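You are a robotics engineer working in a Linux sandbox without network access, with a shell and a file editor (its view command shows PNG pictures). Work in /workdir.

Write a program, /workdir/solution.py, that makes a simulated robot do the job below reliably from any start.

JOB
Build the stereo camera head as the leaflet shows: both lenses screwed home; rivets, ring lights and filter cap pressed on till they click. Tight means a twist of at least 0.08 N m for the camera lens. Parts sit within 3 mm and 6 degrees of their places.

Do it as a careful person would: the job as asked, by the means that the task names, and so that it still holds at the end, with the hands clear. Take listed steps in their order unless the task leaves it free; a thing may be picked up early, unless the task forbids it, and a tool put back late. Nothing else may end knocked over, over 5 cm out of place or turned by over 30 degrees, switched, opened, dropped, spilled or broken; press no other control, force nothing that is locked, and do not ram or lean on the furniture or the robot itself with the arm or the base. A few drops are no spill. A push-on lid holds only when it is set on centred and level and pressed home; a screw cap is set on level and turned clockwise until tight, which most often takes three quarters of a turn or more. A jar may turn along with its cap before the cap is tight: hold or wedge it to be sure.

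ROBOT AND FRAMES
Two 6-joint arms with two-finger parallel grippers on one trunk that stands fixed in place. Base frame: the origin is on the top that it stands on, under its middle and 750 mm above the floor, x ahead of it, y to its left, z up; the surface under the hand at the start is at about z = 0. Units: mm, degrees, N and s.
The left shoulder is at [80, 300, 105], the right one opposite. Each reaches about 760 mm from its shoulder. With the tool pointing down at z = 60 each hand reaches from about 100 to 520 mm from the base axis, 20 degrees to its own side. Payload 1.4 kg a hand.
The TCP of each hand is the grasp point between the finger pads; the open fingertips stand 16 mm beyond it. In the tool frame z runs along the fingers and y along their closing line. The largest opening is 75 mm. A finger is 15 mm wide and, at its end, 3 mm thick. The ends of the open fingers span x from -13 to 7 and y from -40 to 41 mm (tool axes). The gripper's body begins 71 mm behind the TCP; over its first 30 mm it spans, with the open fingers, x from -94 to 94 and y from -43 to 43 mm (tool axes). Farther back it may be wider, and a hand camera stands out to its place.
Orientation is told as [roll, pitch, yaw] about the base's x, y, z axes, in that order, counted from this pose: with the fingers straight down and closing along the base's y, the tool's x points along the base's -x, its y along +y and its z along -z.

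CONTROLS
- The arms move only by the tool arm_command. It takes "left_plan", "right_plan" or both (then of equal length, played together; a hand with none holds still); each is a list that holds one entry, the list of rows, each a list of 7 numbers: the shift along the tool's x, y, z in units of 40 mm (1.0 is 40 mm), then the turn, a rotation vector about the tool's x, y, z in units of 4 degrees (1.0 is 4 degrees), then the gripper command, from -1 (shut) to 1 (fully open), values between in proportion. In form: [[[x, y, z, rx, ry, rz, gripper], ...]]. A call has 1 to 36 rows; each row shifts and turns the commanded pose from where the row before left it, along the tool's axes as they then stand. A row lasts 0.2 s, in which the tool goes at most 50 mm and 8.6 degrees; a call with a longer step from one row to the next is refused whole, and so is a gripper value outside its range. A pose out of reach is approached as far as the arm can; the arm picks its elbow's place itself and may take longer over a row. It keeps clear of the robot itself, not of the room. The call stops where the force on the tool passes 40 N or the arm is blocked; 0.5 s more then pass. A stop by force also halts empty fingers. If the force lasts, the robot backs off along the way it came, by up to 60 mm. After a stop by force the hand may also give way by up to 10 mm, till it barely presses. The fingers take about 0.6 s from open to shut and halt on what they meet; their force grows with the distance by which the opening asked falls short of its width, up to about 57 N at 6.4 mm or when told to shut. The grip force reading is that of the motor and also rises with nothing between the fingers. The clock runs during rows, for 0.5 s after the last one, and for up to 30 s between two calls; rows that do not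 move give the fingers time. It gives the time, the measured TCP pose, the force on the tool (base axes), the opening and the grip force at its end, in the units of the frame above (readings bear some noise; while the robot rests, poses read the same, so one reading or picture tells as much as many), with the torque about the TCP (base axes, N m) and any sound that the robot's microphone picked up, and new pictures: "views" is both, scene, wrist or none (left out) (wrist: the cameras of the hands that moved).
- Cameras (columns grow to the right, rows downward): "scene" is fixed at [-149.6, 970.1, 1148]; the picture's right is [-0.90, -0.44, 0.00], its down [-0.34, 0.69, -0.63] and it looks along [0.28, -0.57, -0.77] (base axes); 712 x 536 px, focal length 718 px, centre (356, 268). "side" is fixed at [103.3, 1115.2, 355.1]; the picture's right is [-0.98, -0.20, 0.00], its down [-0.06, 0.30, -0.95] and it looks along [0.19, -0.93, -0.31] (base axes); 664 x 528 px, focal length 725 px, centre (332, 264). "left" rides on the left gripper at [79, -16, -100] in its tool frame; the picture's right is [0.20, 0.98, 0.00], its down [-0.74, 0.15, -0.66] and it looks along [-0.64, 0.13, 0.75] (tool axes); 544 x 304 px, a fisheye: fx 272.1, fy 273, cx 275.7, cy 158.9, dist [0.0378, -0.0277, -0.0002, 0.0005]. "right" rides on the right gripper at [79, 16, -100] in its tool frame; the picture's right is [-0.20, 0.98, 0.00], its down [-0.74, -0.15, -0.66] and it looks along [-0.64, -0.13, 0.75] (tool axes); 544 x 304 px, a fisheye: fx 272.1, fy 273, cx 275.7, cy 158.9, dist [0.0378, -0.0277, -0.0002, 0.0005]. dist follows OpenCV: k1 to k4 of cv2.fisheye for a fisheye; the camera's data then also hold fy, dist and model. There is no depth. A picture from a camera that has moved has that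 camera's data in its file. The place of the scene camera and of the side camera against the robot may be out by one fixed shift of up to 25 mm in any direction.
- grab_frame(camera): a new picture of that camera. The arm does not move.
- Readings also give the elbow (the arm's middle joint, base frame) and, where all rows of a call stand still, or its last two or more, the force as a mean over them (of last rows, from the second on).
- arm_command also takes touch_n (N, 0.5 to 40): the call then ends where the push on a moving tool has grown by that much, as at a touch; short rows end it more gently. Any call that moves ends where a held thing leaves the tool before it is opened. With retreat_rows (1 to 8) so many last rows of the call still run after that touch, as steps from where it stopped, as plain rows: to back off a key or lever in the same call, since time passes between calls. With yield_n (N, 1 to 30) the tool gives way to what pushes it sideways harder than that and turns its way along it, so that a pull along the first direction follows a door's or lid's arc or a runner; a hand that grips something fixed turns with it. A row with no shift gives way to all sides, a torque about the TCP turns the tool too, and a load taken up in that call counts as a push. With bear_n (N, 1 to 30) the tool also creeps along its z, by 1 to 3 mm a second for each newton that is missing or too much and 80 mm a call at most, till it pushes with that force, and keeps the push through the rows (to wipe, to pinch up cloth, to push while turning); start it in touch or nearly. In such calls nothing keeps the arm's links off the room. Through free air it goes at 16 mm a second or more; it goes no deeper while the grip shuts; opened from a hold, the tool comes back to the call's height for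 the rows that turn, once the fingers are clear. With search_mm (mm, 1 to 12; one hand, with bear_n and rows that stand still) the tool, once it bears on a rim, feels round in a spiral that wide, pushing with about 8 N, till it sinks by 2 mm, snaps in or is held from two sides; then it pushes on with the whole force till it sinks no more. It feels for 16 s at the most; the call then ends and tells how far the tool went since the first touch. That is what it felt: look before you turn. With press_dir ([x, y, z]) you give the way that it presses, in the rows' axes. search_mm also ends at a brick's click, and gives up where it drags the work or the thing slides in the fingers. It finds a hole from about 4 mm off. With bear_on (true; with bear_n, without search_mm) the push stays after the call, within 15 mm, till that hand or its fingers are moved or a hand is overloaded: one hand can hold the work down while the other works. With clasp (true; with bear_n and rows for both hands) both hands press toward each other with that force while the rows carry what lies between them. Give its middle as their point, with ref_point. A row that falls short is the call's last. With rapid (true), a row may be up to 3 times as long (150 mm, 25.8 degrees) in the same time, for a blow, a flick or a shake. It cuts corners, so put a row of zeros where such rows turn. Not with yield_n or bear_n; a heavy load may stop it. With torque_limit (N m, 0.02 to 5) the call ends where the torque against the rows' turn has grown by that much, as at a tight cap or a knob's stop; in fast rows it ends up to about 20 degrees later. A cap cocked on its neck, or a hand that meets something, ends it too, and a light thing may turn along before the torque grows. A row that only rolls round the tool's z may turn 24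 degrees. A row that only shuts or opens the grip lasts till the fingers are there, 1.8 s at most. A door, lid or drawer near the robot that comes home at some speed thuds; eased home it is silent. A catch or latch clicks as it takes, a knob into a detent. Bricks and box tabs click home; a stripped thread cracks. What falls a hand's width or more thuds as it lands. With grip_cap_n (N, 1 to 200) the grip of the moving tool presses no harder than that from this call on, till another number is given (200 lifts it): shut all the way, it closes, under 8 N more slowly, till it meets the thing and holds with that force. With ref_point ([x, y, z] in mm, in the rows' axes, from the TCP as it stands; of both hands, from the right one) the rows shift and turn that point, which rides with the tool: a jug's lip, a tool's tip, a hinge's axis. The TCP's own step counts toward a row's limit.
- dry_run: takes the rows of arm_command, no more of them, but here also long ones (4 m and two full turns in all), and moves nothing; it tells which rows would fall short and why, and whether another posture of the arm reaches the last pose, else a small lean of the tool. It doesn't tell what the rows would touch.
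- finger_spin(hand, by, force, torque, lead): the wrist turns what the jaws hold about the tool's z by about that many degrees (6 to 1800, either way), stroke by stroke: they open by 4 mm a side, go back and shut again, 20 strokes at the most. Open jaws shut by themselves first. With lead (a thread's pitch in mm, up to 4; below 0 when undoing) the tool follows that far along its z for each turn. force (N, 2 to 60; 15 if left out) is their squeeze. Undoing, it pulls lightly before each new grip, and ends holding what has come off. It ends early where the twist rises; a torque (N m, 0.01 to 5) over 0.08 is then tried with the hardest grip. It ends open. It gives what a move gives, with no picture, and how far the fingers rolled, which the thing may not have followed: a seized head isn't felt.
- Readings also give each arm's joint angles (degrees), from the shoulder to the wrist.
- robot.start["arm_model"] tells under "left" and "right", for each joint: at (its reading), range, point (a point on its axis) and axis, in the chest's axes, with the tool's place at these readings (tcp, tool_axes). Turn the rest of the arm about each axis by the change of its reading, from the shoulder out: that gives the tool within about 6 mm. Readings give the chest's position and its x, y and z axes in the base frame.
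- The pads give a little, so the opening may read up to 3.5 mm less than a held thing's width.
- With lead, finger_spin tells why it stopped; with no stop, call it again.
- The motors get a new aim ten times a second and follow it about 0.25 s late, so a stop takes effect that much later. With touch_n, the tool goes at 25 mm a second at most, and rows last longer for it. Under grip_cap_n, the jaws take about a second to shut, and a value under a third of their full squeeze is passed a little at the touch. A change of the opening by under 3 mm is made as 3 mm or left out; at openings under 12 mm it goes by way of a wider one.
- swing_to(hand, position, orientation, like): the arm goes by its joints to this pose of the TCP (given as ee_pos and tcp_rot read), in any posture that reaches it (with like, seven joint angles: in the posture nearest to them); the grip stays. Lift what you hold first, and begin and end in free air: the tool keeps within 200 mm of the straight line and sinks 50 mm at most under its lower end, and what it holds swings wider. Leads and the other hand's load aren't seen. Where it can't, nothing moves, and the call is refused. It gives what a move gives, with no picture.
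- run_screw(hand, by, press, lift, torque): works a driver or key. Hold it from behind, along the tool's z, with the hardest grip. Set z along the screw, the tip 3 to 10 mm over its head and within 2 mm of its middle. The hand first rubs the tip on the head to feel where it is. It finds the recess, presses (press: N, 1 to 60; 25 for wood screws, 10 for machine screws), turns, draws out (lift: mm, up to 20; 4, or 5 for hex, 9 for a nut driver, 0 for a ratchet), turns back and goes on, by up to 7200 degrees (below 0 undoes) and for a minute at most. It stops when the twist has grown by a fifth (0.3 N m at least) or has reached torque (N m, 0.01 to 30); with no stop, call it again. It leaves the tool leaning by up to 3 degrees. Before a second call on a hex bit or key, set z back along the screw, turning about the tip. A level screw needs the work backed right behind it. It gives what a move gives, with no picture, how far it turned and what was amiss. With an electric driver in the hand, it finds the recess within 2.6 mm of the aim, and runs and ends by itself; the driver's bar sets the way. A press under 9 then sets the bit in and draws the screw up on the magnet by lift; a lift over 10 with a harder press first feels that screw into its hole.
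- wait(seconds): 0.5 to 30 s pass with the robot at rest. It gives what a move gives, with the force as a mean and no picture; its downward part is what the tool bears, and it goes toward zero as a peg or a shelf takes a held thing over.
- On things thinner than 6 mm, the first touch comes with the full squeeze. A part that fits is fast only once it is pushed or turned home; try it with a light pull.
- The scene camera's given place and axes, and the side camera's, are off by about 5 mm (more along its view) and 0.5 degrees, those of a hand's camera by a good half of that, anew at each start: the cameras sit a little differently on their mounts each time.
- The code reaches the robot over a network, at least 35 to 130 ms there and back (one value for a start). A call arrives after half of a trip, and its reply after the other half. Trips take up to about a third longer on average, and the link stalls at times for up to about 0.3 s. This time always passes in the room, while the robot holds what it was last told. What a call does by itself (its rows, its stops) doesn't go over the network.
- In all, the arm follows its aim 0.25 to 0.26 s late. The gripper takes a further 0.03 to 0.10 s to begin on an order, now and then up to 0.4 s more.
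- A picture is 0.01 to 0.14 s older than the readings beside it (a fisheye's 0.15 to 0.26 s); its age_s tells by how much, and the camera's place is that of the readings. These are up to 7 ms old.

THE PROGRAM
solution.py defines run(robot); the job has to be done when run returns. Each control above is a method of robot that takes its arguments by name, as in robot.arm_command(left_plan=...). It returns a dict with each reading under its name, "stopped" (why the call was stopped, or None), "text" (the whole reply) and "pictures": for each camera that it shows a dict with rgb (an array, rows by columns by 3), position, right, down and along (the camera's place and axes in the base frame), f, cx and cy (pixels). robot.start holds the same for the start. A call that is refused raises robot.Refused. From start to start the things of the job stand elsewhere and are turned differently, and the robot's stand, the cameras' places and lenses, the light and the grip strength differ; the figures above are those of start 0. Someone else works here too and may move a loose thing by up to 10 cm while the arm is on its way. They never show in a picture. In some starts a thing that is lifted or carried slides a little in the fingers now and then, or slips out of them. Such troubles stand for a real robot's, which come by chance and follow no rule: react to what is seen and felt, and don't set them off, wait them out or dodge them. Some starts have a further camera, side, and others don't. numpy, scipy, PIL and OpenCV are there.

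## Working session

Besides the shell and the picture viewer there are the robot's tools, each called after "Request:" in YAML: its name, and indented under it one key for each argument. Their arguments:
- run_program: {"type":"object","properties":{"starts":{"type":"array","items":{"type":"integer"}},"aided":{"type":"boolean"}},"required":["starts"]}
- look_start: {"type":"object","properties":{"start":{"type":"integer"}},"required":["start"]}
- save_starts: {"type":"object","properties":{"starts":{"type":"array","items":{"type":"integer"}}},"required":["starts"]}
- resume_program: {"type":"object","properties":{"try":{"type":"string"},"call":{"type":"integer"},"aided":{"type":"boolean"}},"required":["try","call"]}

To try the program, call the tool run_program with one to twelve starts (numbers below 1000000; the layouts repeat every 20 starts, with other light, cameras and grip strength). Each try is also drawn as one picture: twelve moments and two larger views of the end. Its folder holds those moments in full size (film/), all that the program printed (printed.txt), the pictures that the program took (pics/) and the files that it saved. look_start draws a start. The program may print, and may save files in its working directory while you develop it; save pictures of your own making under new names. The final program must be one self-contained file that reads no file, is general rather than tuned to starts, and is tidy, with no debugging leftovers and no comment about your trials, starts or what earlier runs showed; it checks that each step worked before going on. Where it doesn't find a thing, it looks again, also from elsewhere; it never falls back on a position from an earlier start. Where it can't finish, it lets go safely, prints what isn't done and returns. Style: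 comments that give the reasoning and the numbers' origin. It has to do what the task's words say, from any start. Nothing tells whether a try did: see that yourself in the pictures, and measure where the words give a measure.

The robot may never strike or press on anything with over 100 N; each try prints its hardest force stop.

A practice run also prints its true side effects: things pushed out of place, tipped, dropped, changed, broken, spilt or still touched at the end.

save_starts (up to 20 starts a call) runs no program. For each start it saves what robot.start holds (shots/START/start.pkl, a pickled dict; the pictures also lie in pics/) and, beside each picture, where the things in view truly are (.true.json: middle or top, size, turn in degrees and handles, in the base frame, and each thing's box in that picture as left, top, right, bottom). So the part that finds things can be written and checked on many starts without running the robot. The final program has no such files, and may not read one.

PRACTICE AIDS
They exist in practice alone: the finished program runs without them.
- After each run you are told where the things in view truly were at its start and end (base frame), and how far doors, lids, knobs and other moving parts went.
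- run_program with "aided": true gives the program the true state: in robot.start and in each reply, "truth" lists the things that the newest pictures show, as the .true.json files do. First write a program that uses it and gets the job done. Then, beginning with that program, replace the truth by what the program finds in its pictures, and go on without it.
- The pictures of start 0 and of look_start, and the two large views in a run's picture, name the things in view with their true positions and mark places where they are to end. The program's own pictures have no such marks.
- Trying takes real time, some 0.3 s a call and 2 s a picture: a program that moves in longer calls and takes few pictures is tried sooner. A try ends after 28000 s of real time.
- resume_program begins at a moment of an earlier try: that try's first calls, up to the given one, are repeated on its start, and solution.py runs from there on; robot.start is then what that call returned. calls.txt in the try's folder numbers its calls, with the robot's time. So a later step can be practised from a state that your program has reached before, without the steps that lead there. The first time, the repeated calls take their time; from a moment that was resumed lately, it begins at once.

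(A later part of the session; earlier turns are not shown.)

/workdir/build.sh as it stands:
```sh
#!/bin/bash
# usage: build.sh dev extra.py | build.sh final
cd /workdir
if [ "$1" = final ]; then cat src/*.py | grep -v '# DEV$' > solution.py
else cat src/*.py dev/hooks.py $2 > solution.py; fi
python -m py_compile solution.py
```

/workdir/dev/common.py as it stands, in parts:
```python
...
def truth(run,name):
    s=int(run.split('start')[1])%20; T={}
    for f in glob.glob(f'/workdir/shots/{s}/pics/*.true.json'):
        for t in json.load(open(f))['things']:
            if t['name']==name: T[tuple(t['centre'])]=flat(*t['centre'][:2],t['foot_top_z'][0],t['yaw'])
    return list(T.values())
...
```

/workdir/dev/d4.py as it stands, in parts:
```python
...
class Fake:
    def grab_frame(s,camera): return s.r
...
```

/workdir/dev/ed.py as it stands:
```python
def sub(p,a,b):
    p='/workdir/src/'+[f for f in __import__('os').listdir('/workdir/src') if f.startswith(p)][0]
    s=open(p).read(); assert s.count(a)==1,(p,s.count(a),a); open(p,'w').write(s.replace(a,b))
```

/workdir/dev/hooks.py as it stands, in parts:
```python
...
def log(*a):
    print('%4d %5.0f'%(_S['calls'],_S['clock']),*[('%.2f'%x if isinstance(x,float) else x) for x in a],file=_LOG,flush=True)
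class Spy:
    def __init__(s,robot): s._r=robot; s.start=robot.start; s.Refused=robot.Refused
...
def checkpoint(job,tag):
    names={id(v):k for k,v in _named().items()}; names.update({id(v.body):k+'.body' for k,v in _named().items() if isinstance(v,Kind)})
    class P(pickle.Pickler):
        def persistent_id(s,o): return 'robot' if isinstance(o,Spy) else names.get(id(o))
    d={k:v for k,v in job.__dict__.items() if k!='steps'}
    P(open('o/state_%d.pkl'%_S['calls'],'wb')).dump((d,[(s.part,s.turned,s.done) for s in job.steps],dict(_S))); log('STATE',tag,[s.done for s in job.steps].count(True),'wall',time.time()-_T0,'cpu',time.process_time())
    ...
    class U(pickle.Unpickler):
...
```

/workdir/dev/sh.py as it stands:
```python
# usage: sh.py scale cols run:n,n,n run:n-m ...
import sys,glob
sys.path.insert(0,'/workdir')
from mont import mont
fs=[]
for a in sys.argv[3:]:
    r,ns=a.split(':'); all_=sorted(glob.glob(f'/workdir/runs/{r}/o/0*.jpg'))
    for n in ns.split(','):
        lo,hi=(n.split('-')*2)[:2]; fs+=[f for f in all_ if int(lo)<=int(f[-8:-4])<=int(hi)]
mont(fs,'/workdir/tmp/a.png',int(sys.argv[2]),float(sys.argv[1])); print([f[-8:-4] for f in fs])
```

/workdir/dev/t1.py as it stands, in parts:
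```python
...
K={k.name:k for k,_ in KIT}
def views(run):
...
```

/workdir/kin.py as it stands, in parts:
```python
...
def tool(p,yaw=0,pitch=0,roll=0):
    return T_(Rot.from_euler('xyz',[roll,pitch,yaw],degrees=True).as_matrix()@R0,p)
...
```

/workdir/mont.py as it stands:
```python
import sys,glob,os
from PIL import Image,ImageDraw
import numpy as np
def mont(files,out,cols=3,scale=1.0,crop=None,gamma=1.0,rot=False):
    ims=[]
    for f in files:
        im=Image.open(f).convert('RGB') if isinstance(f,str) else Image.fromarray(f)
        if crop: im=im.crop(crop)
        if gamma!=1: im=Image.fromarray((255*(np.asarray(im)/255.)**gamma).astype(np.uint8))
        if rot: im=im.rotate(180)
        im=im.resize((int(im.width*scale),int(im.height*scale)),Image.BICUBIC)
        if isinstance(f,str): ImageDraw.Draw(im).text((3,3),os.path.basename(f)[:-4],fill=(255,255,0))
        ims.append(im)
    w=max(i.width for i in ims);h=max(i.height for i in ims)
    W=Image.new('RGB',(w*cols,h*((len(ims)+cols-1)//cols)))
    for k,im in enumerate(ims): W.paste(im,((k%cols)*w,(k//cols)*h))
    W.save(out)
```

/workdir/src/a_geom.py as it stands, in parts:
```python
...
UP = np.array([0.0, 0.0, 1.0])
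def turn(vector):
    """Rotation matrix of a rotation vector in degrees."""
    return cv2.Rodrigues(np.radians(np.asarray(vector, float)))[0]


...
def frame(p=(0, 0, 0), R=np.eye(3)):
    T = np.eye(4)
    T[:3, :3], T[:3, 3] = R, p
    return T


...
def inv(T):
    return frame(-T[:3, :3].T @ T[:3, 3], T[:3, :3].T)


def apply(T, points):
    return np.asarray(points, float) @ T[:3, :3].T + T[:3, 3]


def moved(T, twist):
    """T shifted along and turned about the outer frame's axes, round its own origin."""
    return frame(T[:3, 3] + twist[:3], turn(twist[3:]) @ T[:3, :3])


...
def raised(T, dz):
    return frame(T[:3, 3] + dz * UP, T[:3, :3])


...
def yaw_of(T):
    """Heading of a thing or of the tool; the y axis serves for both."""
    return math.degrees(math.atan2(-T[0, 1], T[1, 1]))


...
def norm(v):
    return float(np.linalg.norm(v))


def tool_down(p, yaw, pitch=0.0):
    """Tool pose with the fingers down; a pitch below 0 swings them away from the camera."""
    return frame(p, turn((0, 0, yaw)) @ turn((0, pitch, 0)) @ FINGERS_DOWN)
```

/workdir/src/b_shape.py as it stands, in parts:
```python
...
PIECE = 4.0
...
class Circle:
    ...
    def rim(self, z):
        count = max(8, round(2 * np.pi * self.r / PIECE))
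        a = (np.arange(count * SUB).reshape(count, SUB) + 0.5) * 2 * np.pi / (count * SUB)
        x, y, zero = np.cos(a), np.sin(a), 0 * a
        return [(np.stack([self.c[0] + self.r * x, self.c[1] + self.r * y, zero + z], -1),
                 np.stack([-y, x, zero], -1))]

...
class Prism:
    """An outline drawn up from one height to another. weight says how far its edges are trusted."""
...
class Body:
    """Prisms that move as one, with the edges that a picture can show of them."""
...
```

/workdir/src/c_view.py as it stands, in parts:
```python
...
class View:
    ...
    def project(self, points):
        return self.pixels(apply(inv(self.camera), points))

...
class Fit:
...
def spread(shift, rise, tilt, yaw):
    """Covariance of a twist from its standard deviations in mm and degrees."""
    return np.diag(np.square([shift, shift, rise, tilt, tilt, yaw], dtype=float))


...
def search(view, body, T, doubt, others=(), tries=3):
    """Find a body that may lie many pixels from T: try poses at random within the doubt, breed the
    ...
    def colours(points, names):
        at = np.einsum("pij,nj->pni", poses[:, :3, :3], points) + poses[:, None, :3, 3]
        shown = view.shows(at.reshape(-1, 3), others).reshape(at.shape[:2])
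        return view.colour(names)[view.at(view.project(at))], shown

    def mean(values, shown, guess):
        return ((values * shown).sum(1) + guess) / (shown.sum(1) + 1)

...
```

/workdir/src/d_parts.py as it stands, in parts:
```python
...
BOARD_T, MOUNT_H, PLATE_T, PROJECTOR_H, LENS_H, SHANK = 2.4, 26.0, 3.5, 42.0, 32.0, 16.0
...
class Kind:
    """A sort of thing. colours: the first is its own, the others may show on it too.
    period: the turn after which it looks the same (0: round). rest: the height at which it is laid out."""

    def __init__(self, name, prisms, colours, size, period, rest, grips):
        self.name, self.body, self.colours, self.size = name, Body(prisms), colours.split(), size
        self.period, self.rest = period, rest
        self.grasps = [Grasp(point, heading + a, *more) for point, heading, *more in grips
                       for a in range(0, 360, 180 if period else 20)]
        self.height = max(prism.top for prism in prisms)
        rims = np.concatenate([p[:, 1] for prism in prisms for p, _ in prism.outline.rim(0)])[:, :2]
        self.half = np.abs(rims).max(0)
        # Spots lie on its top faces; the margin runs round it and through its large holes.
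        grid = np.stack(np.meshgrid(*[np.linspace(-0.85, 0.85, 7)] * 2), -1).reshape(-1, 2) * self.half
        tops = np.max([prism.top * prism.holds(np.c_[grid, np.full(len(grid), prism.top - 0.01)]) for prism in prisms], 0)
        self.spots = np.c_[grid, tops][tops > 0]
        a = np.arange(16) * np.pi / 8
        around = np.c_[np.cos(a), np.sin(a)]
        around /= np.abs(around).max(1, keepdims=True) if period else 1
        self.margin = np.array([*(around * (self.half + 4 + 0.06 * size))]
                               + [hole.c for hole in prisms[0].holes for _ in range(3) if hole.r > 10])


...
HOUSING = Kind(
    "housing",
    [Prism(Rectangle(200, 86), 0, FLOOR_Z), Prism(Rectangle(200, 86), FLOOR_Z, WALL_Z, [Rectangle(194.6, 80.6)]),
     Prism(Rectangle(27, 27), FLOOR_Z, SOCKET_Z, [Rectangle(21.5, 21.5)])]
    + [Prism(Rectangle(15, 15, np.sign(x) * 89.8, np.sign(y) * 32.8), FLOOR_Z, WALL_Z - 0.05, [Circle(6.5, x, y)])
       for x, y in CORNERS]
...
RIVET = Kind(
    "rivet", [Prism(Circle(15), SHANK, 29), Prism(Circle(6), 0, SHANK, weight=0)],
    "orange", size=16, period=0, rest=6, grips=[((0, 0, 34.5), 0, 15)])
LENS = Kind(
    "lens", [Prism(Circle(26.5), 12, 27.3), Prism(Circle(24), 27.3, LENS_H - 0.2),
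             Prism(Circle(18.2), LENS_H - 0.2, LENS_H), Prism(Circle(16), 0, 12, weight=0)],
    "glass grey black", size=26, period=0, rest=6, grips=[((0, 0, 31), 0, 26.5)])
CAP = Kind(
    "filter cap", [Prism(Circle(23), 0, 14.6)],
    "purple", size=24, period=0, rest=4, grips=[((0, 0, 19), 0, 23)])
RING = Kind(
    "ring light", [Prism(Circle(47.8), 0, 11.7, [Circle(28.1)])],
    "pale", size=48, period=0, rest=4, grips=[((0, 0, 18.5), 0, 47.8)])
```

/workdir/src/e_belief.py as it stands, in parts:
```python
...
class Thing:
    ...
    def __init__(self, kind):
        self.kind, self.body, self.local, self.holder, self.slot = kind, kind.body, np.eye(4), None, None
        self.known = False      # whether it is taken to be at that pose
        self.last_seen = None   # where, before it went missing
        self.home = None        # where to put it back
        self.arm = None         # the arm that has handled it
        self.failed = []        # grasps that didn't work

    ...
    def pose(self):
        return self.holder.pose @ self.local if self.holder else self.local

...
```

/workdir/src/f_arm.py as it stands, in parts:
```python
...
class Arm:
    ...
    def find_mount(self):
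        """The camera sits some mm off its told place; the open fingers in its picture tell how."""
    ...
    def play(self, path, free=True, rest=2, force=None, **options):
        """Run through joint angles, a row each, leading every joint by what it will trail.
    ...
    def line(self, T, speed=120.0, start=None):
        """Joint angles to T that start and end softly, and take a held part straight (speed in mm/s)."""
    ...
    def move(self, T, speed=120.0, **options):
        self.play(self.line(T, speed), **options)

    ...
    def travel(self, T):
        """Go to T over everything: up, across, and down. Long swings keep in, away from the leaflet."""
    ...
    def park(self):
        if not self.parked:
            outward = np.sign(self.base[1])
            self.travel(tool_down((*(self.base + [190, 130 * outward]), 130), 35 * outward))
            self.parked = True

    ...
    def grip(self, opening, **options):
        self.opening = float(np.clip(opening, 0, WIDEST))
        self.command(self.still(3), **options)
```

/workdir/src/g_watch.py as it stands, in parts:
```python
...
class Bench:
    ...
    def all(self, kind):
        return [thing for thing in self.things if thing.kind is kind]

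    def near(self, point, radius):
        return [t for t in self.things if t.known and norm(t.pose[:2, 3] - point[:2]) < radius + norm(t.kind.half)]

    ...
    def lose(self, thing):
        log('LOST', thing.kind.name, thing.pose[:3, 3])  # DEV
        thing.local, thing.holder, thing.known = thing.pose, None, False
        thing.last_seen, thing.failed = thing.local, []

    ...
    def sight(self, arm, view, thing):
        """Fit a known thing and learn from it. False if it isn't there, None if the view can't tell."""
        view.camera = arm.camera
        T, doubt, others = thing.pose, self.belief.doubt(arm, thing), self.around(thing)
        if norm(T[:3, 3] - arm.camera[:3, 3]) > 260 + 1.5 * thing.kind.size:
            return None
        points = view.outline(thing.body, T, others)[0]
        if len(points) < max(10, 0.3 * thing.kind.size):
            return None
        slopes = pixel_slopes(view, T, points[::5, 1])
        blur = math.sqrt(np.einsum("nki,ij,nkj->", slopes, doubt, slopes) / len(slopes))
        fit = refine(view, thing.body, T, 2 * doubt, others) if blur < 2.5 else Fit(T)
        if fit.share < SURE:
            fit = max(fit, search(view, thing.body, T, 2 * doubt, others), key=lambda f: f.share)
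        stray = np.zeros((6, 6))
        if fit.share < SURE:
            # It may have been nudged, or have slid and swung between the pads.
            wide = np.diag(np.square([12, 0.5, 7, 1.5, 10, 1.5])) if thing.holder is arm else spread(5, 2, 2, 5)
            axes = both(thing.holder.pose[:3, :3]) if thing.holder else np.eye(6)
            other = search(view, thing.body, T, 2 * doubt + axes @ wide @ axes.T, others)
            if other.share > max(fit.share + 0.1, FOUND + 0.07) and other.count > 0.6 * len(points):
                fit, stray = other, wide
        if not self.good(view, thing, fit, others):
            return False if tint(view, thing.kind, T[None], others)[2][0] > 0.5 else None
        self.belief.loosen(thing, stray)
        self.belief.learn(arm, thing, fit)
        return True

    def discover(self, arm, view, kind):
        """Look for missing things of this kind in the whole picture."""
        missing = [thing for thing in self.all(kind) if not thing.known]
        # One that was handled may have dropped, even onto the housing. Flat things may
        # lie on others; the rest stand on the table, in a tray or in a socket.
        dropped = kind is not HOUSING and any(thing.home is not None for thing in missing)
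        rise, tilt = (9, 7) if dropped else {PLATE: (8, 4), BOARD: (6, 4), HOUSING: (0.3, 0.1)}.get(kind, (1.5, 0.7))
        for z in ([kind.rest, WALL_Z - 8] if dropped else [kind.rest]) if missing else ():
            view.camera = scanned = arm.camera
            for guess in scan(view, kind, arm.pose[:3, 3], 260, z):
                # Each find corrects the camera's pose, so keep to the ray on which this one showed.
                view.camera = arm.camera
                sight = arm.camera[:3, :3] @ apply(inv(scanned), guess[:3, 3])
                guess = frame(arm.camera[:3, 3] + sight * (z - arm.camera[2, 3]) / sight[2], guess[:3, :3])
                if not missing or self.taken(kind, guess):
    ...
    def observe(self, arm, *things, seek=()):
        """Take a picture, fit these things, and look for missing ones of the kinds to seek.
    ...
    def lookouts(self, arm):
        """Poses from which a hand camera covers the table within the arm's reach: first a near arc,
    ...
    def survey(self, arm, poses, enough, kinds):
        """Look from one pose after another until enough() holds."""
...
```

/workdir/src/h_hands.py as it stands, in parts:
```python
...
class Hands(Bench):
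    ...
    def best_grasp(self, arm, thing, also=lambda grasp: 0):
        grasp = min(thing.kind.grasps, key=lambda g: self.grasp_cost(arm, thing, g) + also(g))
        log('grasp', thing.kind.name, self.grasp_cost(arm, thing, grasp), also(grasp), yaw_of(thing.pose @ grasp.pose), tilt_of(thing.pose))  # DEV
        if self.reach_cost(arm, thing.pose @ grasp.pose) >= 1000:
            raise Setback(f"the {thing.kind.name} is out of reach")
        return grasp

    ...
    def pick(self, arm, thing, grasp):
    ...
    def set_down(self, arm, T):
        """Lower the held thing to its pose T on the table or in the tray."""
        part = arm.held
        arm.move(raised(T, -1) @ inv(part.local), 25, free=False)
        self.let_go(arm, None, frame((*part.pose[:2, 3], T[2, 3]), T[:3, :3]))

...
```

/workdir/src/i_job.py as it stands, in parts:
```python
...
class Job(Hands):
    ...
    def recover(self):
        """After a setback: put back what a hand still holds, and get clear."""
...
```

View /workdir/tmp/a.png

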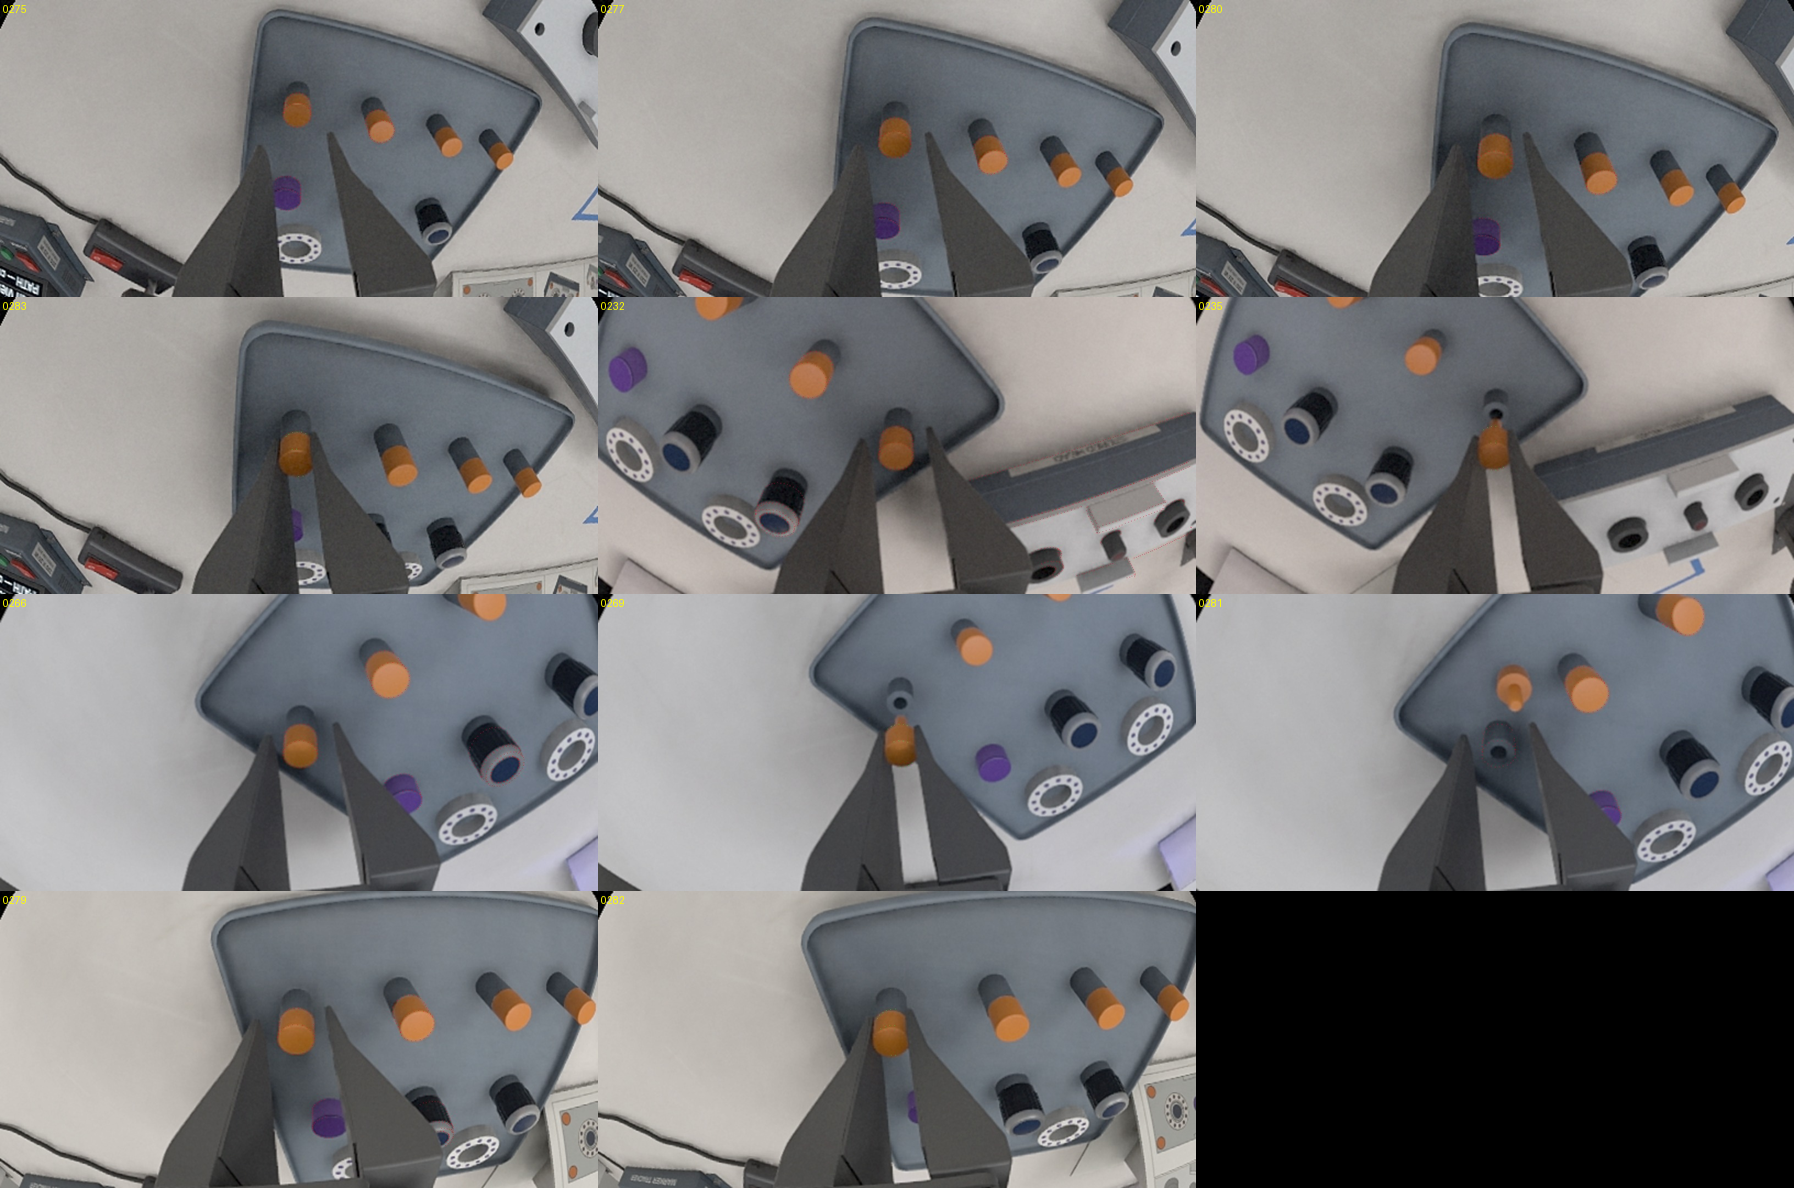

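```bash
cd /workdir; cat > dev/t2.py <<'E'
exec(open('/workdir/dev/t1.py').read().split("if __name__")[0])
from scipy.optimize import least_squares
for s in (1,2,3,5,8,14):
    run=f'015_start{s}'; L=open(f'runs/{run}/log.txt').read().split('STATE before 6')[1].split('\n')
    g=[int(l.split()[0]) for l in L if 'gripped' in l][0]
    for n,v,d in views(run):
        if n==g-1:
            P=[];U=[]
            for name,T,held,_ in d['things']:
                if name in('rivet','lens','filter cap','ring light'):
                    k=K[name]; f=search(v,k.body,T,spread(3,.3,.3,.01))
                    if f.share>.6 and f.count>15:
                        tn={'rivet':'push rivet','lens':'camera lens'}.get(name,name)
                        tr=min(truth(run,tn),key=lambda t:norm(t[:2,3]-T[:2,3]))
                        P.append(apply(tr,(0,0,k.height))); U.append(v.project(apply(f.pose,(0,0,k.height))))
            c0=v.camera
            def res(x): v.camera=moved(c0,x); return (v.project(np.array(P))-U).ravel()
            r=least_squares(res,np.zeros(6)); tool=moved(c0,r.x)@inv(d['mount'])
            print(s,len(P),'rms',np.sqrt((r.fun**2).mean()).round(2),'cam err',r.x,'tool z lean deg',np.degrees(-tool[:2,2]),'yaw',round(yaw_of(tool)))
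        if n==g+2: 
            print('   after lift:',[l[:140] for l in L if l.strip().startswith(str(g+1)+' ') or l.strip().startswith(str(g+2)+' ')])
E
python dev/t2.py; python dev/sh.py 0.4 4 015_start1:269,279-298 015_start8:299,307-326 015_start2:298,313,328 015_start5:298,318  015_start14:250,265,280
```

```text
1 4 rms 0.05 cam err [ 6.69  1.11 -3.77  1.25 -0.57  1.14] tool z lean deg [-0.44 -1.06] yaw 41
   after lift: [' 269   461 SETBACK the rivet has slid in the fingers']
2 8 rms 0.32 cam err [ 8.58  5.68 -3.66  0.27 -0.45  2.69] tool z lean deg [-0.66  0.39] yaw 2
   after lift: [' 282   475 SETBACK the rivet has slid in the fingers']
3 7 rms 0.27 cam err [ 5.98  6.54 -1.39  0.11 -0.53  0.76] tool z lean deg [-0.49  0.41] yaw -39
   after lift: [' 269   442 SETBACK the rivet has slid in the fingers']
5 7 rms 0.2 cam err [-4.62  2.38 -1.49 -0.12 -0.38 -0.19] tool z lean deg [-0.63  0.25] yaw 20
   after lift: [' 283   541 SETBACK the rivet has slid in the fingers']
8 6 rms 0.34 cam err [-6.88 -4.88 -0.41  0.01 -0.31 -1.24] tool z lean deg [-0.33  0.16] yaw 19
   after lift: [' 299   490 SETBACK the rivet has slid in the fingers']
14 6 rms 0.44 cam err [ 0.72 -8.2   1.62  0.29  0.56  1.01] tool z lean deg [ 0.1  -0.12] yaw 61
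   after lift: [' 235   400 SETBACK the rivet has slid in the fingers']
['0269', '0279', '0282', '0284', '0286', '0289', '0292', '0295', '0298', '0299', '0307', '0310', '0312', '0314', '0317', '0320', '0323', '0326', '0298', '0313', '0328', '0298', '0318', '0250', '0265', '0280']
```

View /workdir/tmp/a.png

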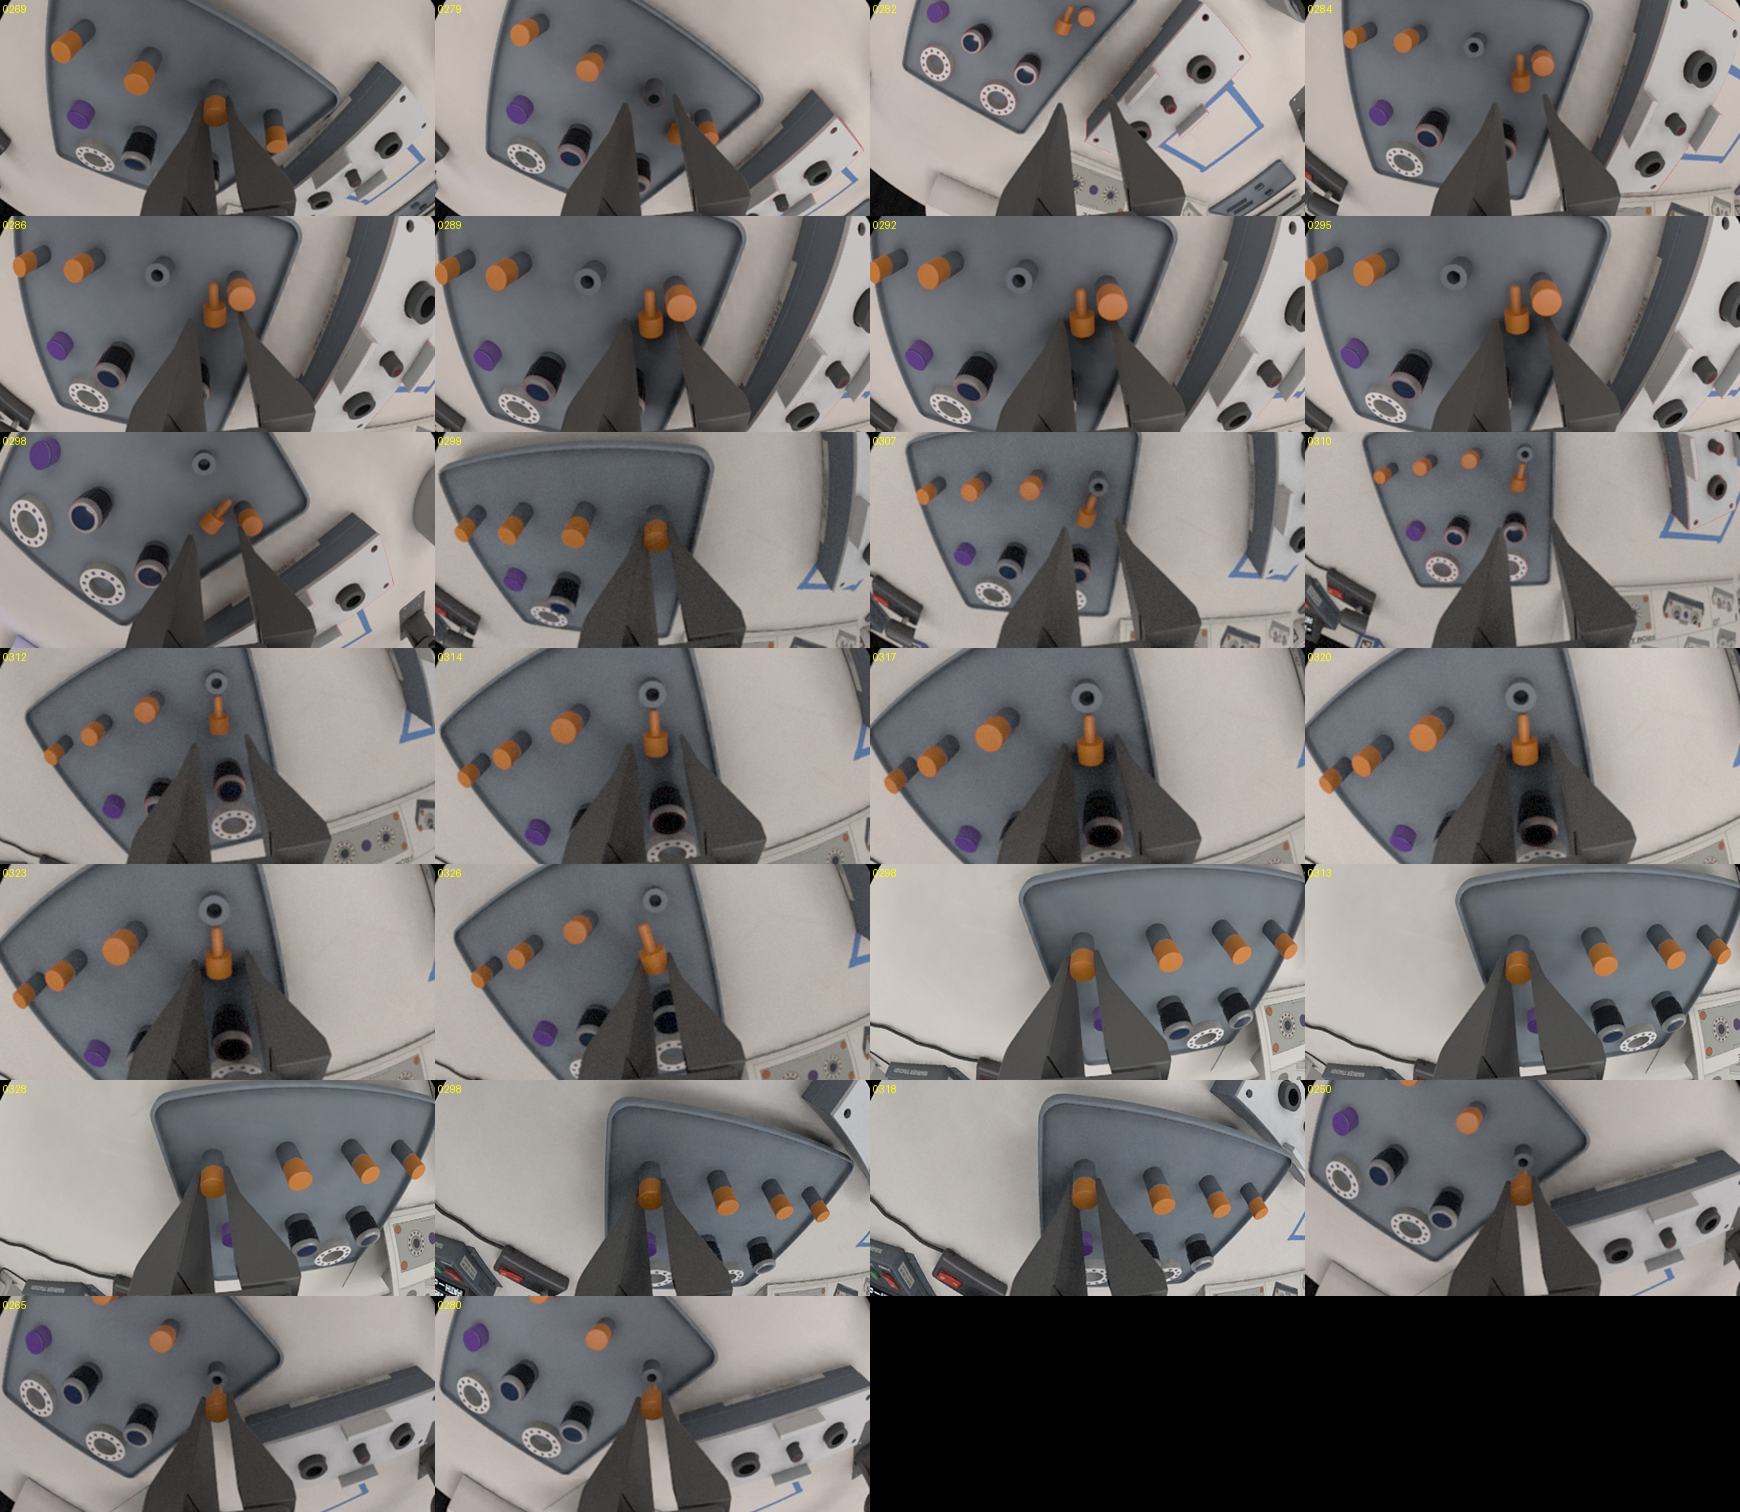

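```bash
cd /workdir; cat > dev/t3.py <<'E'
exec(open('/workdir/dev/t1.py').read().split("if __name__")[0])
ims=[]
for run,ns,c in (('015_start8',(320,),(270,100)),('015_start8',(314,),(272,100)),('015_start14',(235,),(272,120)),('015_start3',(269,),(272,120)),('015_start3',(281,),(280,110)),('015_start2',(298,),(270,110))):
    for n,v,d in views(run):
        if n in ns:
            im=(255*(v.rgb/255)**0.65).astype(np.uint8)[c[1]-55:c[1]+55,c[0]-35:c[0]+35]; ims.append(cv2.resize(im,None,fx=4,fy=4,interpolation=cv2.INTER_CUBIC))
mont(ims,'tmp/a.png',6)
E
python dev/t3.py
```

```text
(no output)
```

View /workdir/tmp/a.png

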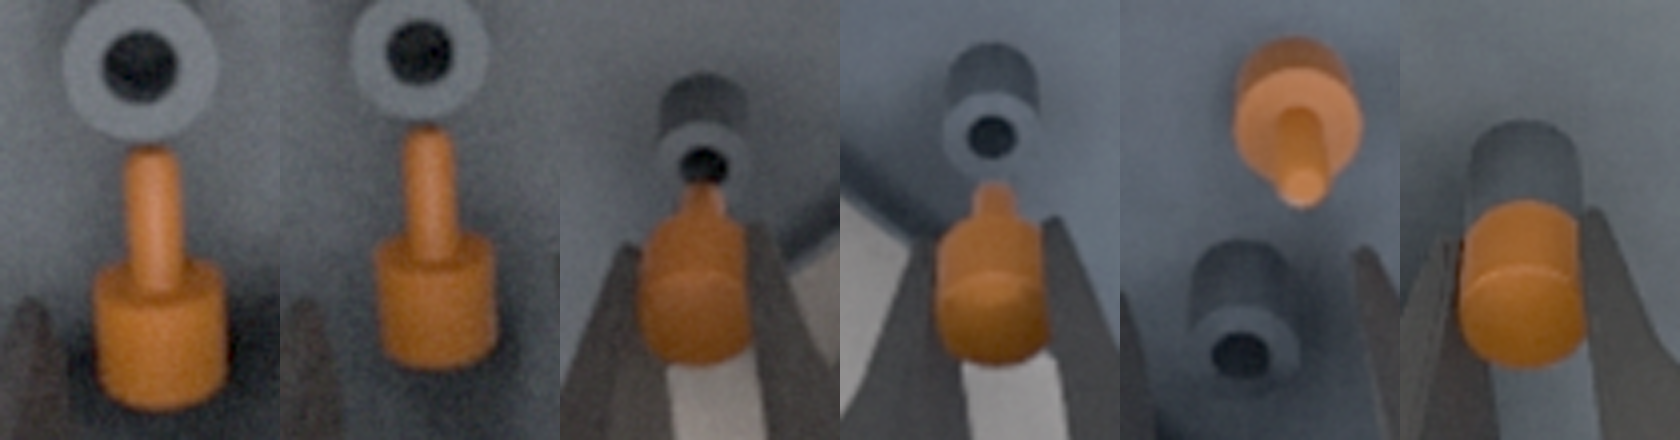

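```bash
cd /workdir; python - <<'E'
exec(open('dev/ed.py').read())
sub('b_','count = max(8, round(2 * np.pi * self.r / PIECE))','count = max(8, min(round(2 * np.pi * self.r / 2.5), 20), round(2 * np.pi * self.r / PIECE))')
sub('d_','''"rivet", [Prism(Circle(15), SHANK, 29), Prism(Circle(6), 0, SHANK, weight=0)],''','''"rivet", [Prism(Circle(15), SHANK, 29), Prism(Circle(6), 0.3, SHANK)],''')
sub('d_','''Prism(Circle(16), 0, 12, weight=0)],''','''Prism(Circle(16), 0, 12)],''')
sub('d_','''    def __init__(self, name, prisms, colours, size, period, rest, grips):
        self.name, self.body, self.colours, self.size = name, Body(prisms), colours.split(), size
''','''    def __init__(self, name, prisms, colours, size, period, rest, grips, socket=0.0):
        self.name, self.body, self.colours, self.size = name, Body(prisms), colours.split(), size
        self.socket, self.stowed = socket, Body([prism for prism in prisms if prism.top > socket])
''')
sub('d_','''rest: the height at which it is laid out."""''','''rest: the height at which it is laid out.
    socket: how much of it then stands in a socket of the tray."""''')
sub('d_','grips=[((0, 0, 34.5), 0, 15)])','grips=[((0, 0, 34.5), 0, 15)], socket=SHANK)')
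sub('d_','grips=[((0, 0, 31), 0, 26.5)])','grips=[((0, 0, 31), 0, 26.5)], socket=12)')
sub('e_','= kind, kind.body, np.eye(4)','= kind, kind.stowed, np.eye(4)')
sub('g_','''        if len(points) < max(10, 0.3 * thing.kind.size):''','''        if len(points) < max(8, 0.3 * thing.kind.size):''')
sub('g_','''.get(kind, (1.5, 0.7))''','''.get(kind, (0.6, 0.4))''')
E
sed -i "s/names.update({id(v.body):k+'.body' for k,v in _named().items() if isinstance(v,Kind)})/names.update({id(getattr(v,a)):k+'.'+a for k,v in _named().items() if isinstance(v,Kind) for a in ('body','stowed')})/" dev/hooks.py
cat > dev/x5.py <<'E'
def run(robot):
    robot=Spy(robot); job=Job(robot); arm=job.arms[1]; job.arms[0].park(); v0=int(robot.start['left_ee_pos'][0]*10)
    try:
        for T in job.lookouts(arm)[2:6]:
            arm.travel(T)
            if arm.find_mount(): break
        job.survey(arm,job.lookouts(arm)[:6],lambda:False,[HOUSING,RING,CAP,RIVET,LENS])
        small=[t for t in job.things if t.known and t.kind is not HOUSING]; centre=np.mean([t.pose[:3,3] for t in small],0)
        for k,t in enumerate([t for kind in (RIVET,LENS) for t in job.all(kind) if t.known]):
          try:
            lean=[0,2,4][(v0+k)%3]; speed=[15,40][(v0//3+k//3)%2]
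            job.pick(arm,t,job.best_grasp(arm,t))
            d=centre-t.pose[:3,3]; d[2]=0; d/=norm(d); home=t.pose
            pivot=frame(apply(home,(0,0,8))); T=pivot@frame(R=turn(lean*np.cross(UP,d)))@inv(pivot)@home
            path=arm.line(T@inv(t.local),5) if lean else []
            path=[arm.q+(path[-1]-arm.q)*s for s in (.33,.67,1)] if lean else []
            arm.play(path+arm.line(raised(T,24)@inv(t.local),speed,path[-1] if path else None),free=False)
            t.body=t.kind.body
            r=robot.grab_frame(camera='right'); tr=r['truth']; tr=tr['things'] if isinstance(tr,dict) else tr
            up=max(x['foot_top_z'][0]-6 for x in tr if x['name'] in('push rivet','camera lens') and norm(np.array(x['centre'][:2])-home[:2,3])>25 and x['centre'][0]>200)
            log('RESULT',t.kind.name,'lean',lean,'speed',speed,'up',up,'rel',(home[:2,3]-centre[:2]).round(),'yaw',round(yaw_of(arm.pose)),[x['centre'] for x in tr if x['name']=='filter cap'])
            job.observe(arm,t,*[o for o in job.near(t.pose[:3,3],90)])
            if up>4:
                job.set_down(arm,home); t.body=t.kind.stowed
            else:
                arm.move(raised(arm.pose,25)); job.observe(arm,t)
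                arm.travel(tool_down((150,-520+15*k,50),-60)); job.observe(arm,t); arm.grip(40); arm.held=None; job.lose(t)
          except Setback as e: log('SETBACK',e); job.recover()
    except Exception: log(traceback.format_exc())
E
./build.sh dev dev/x5.py
```

```text
(no output)
```

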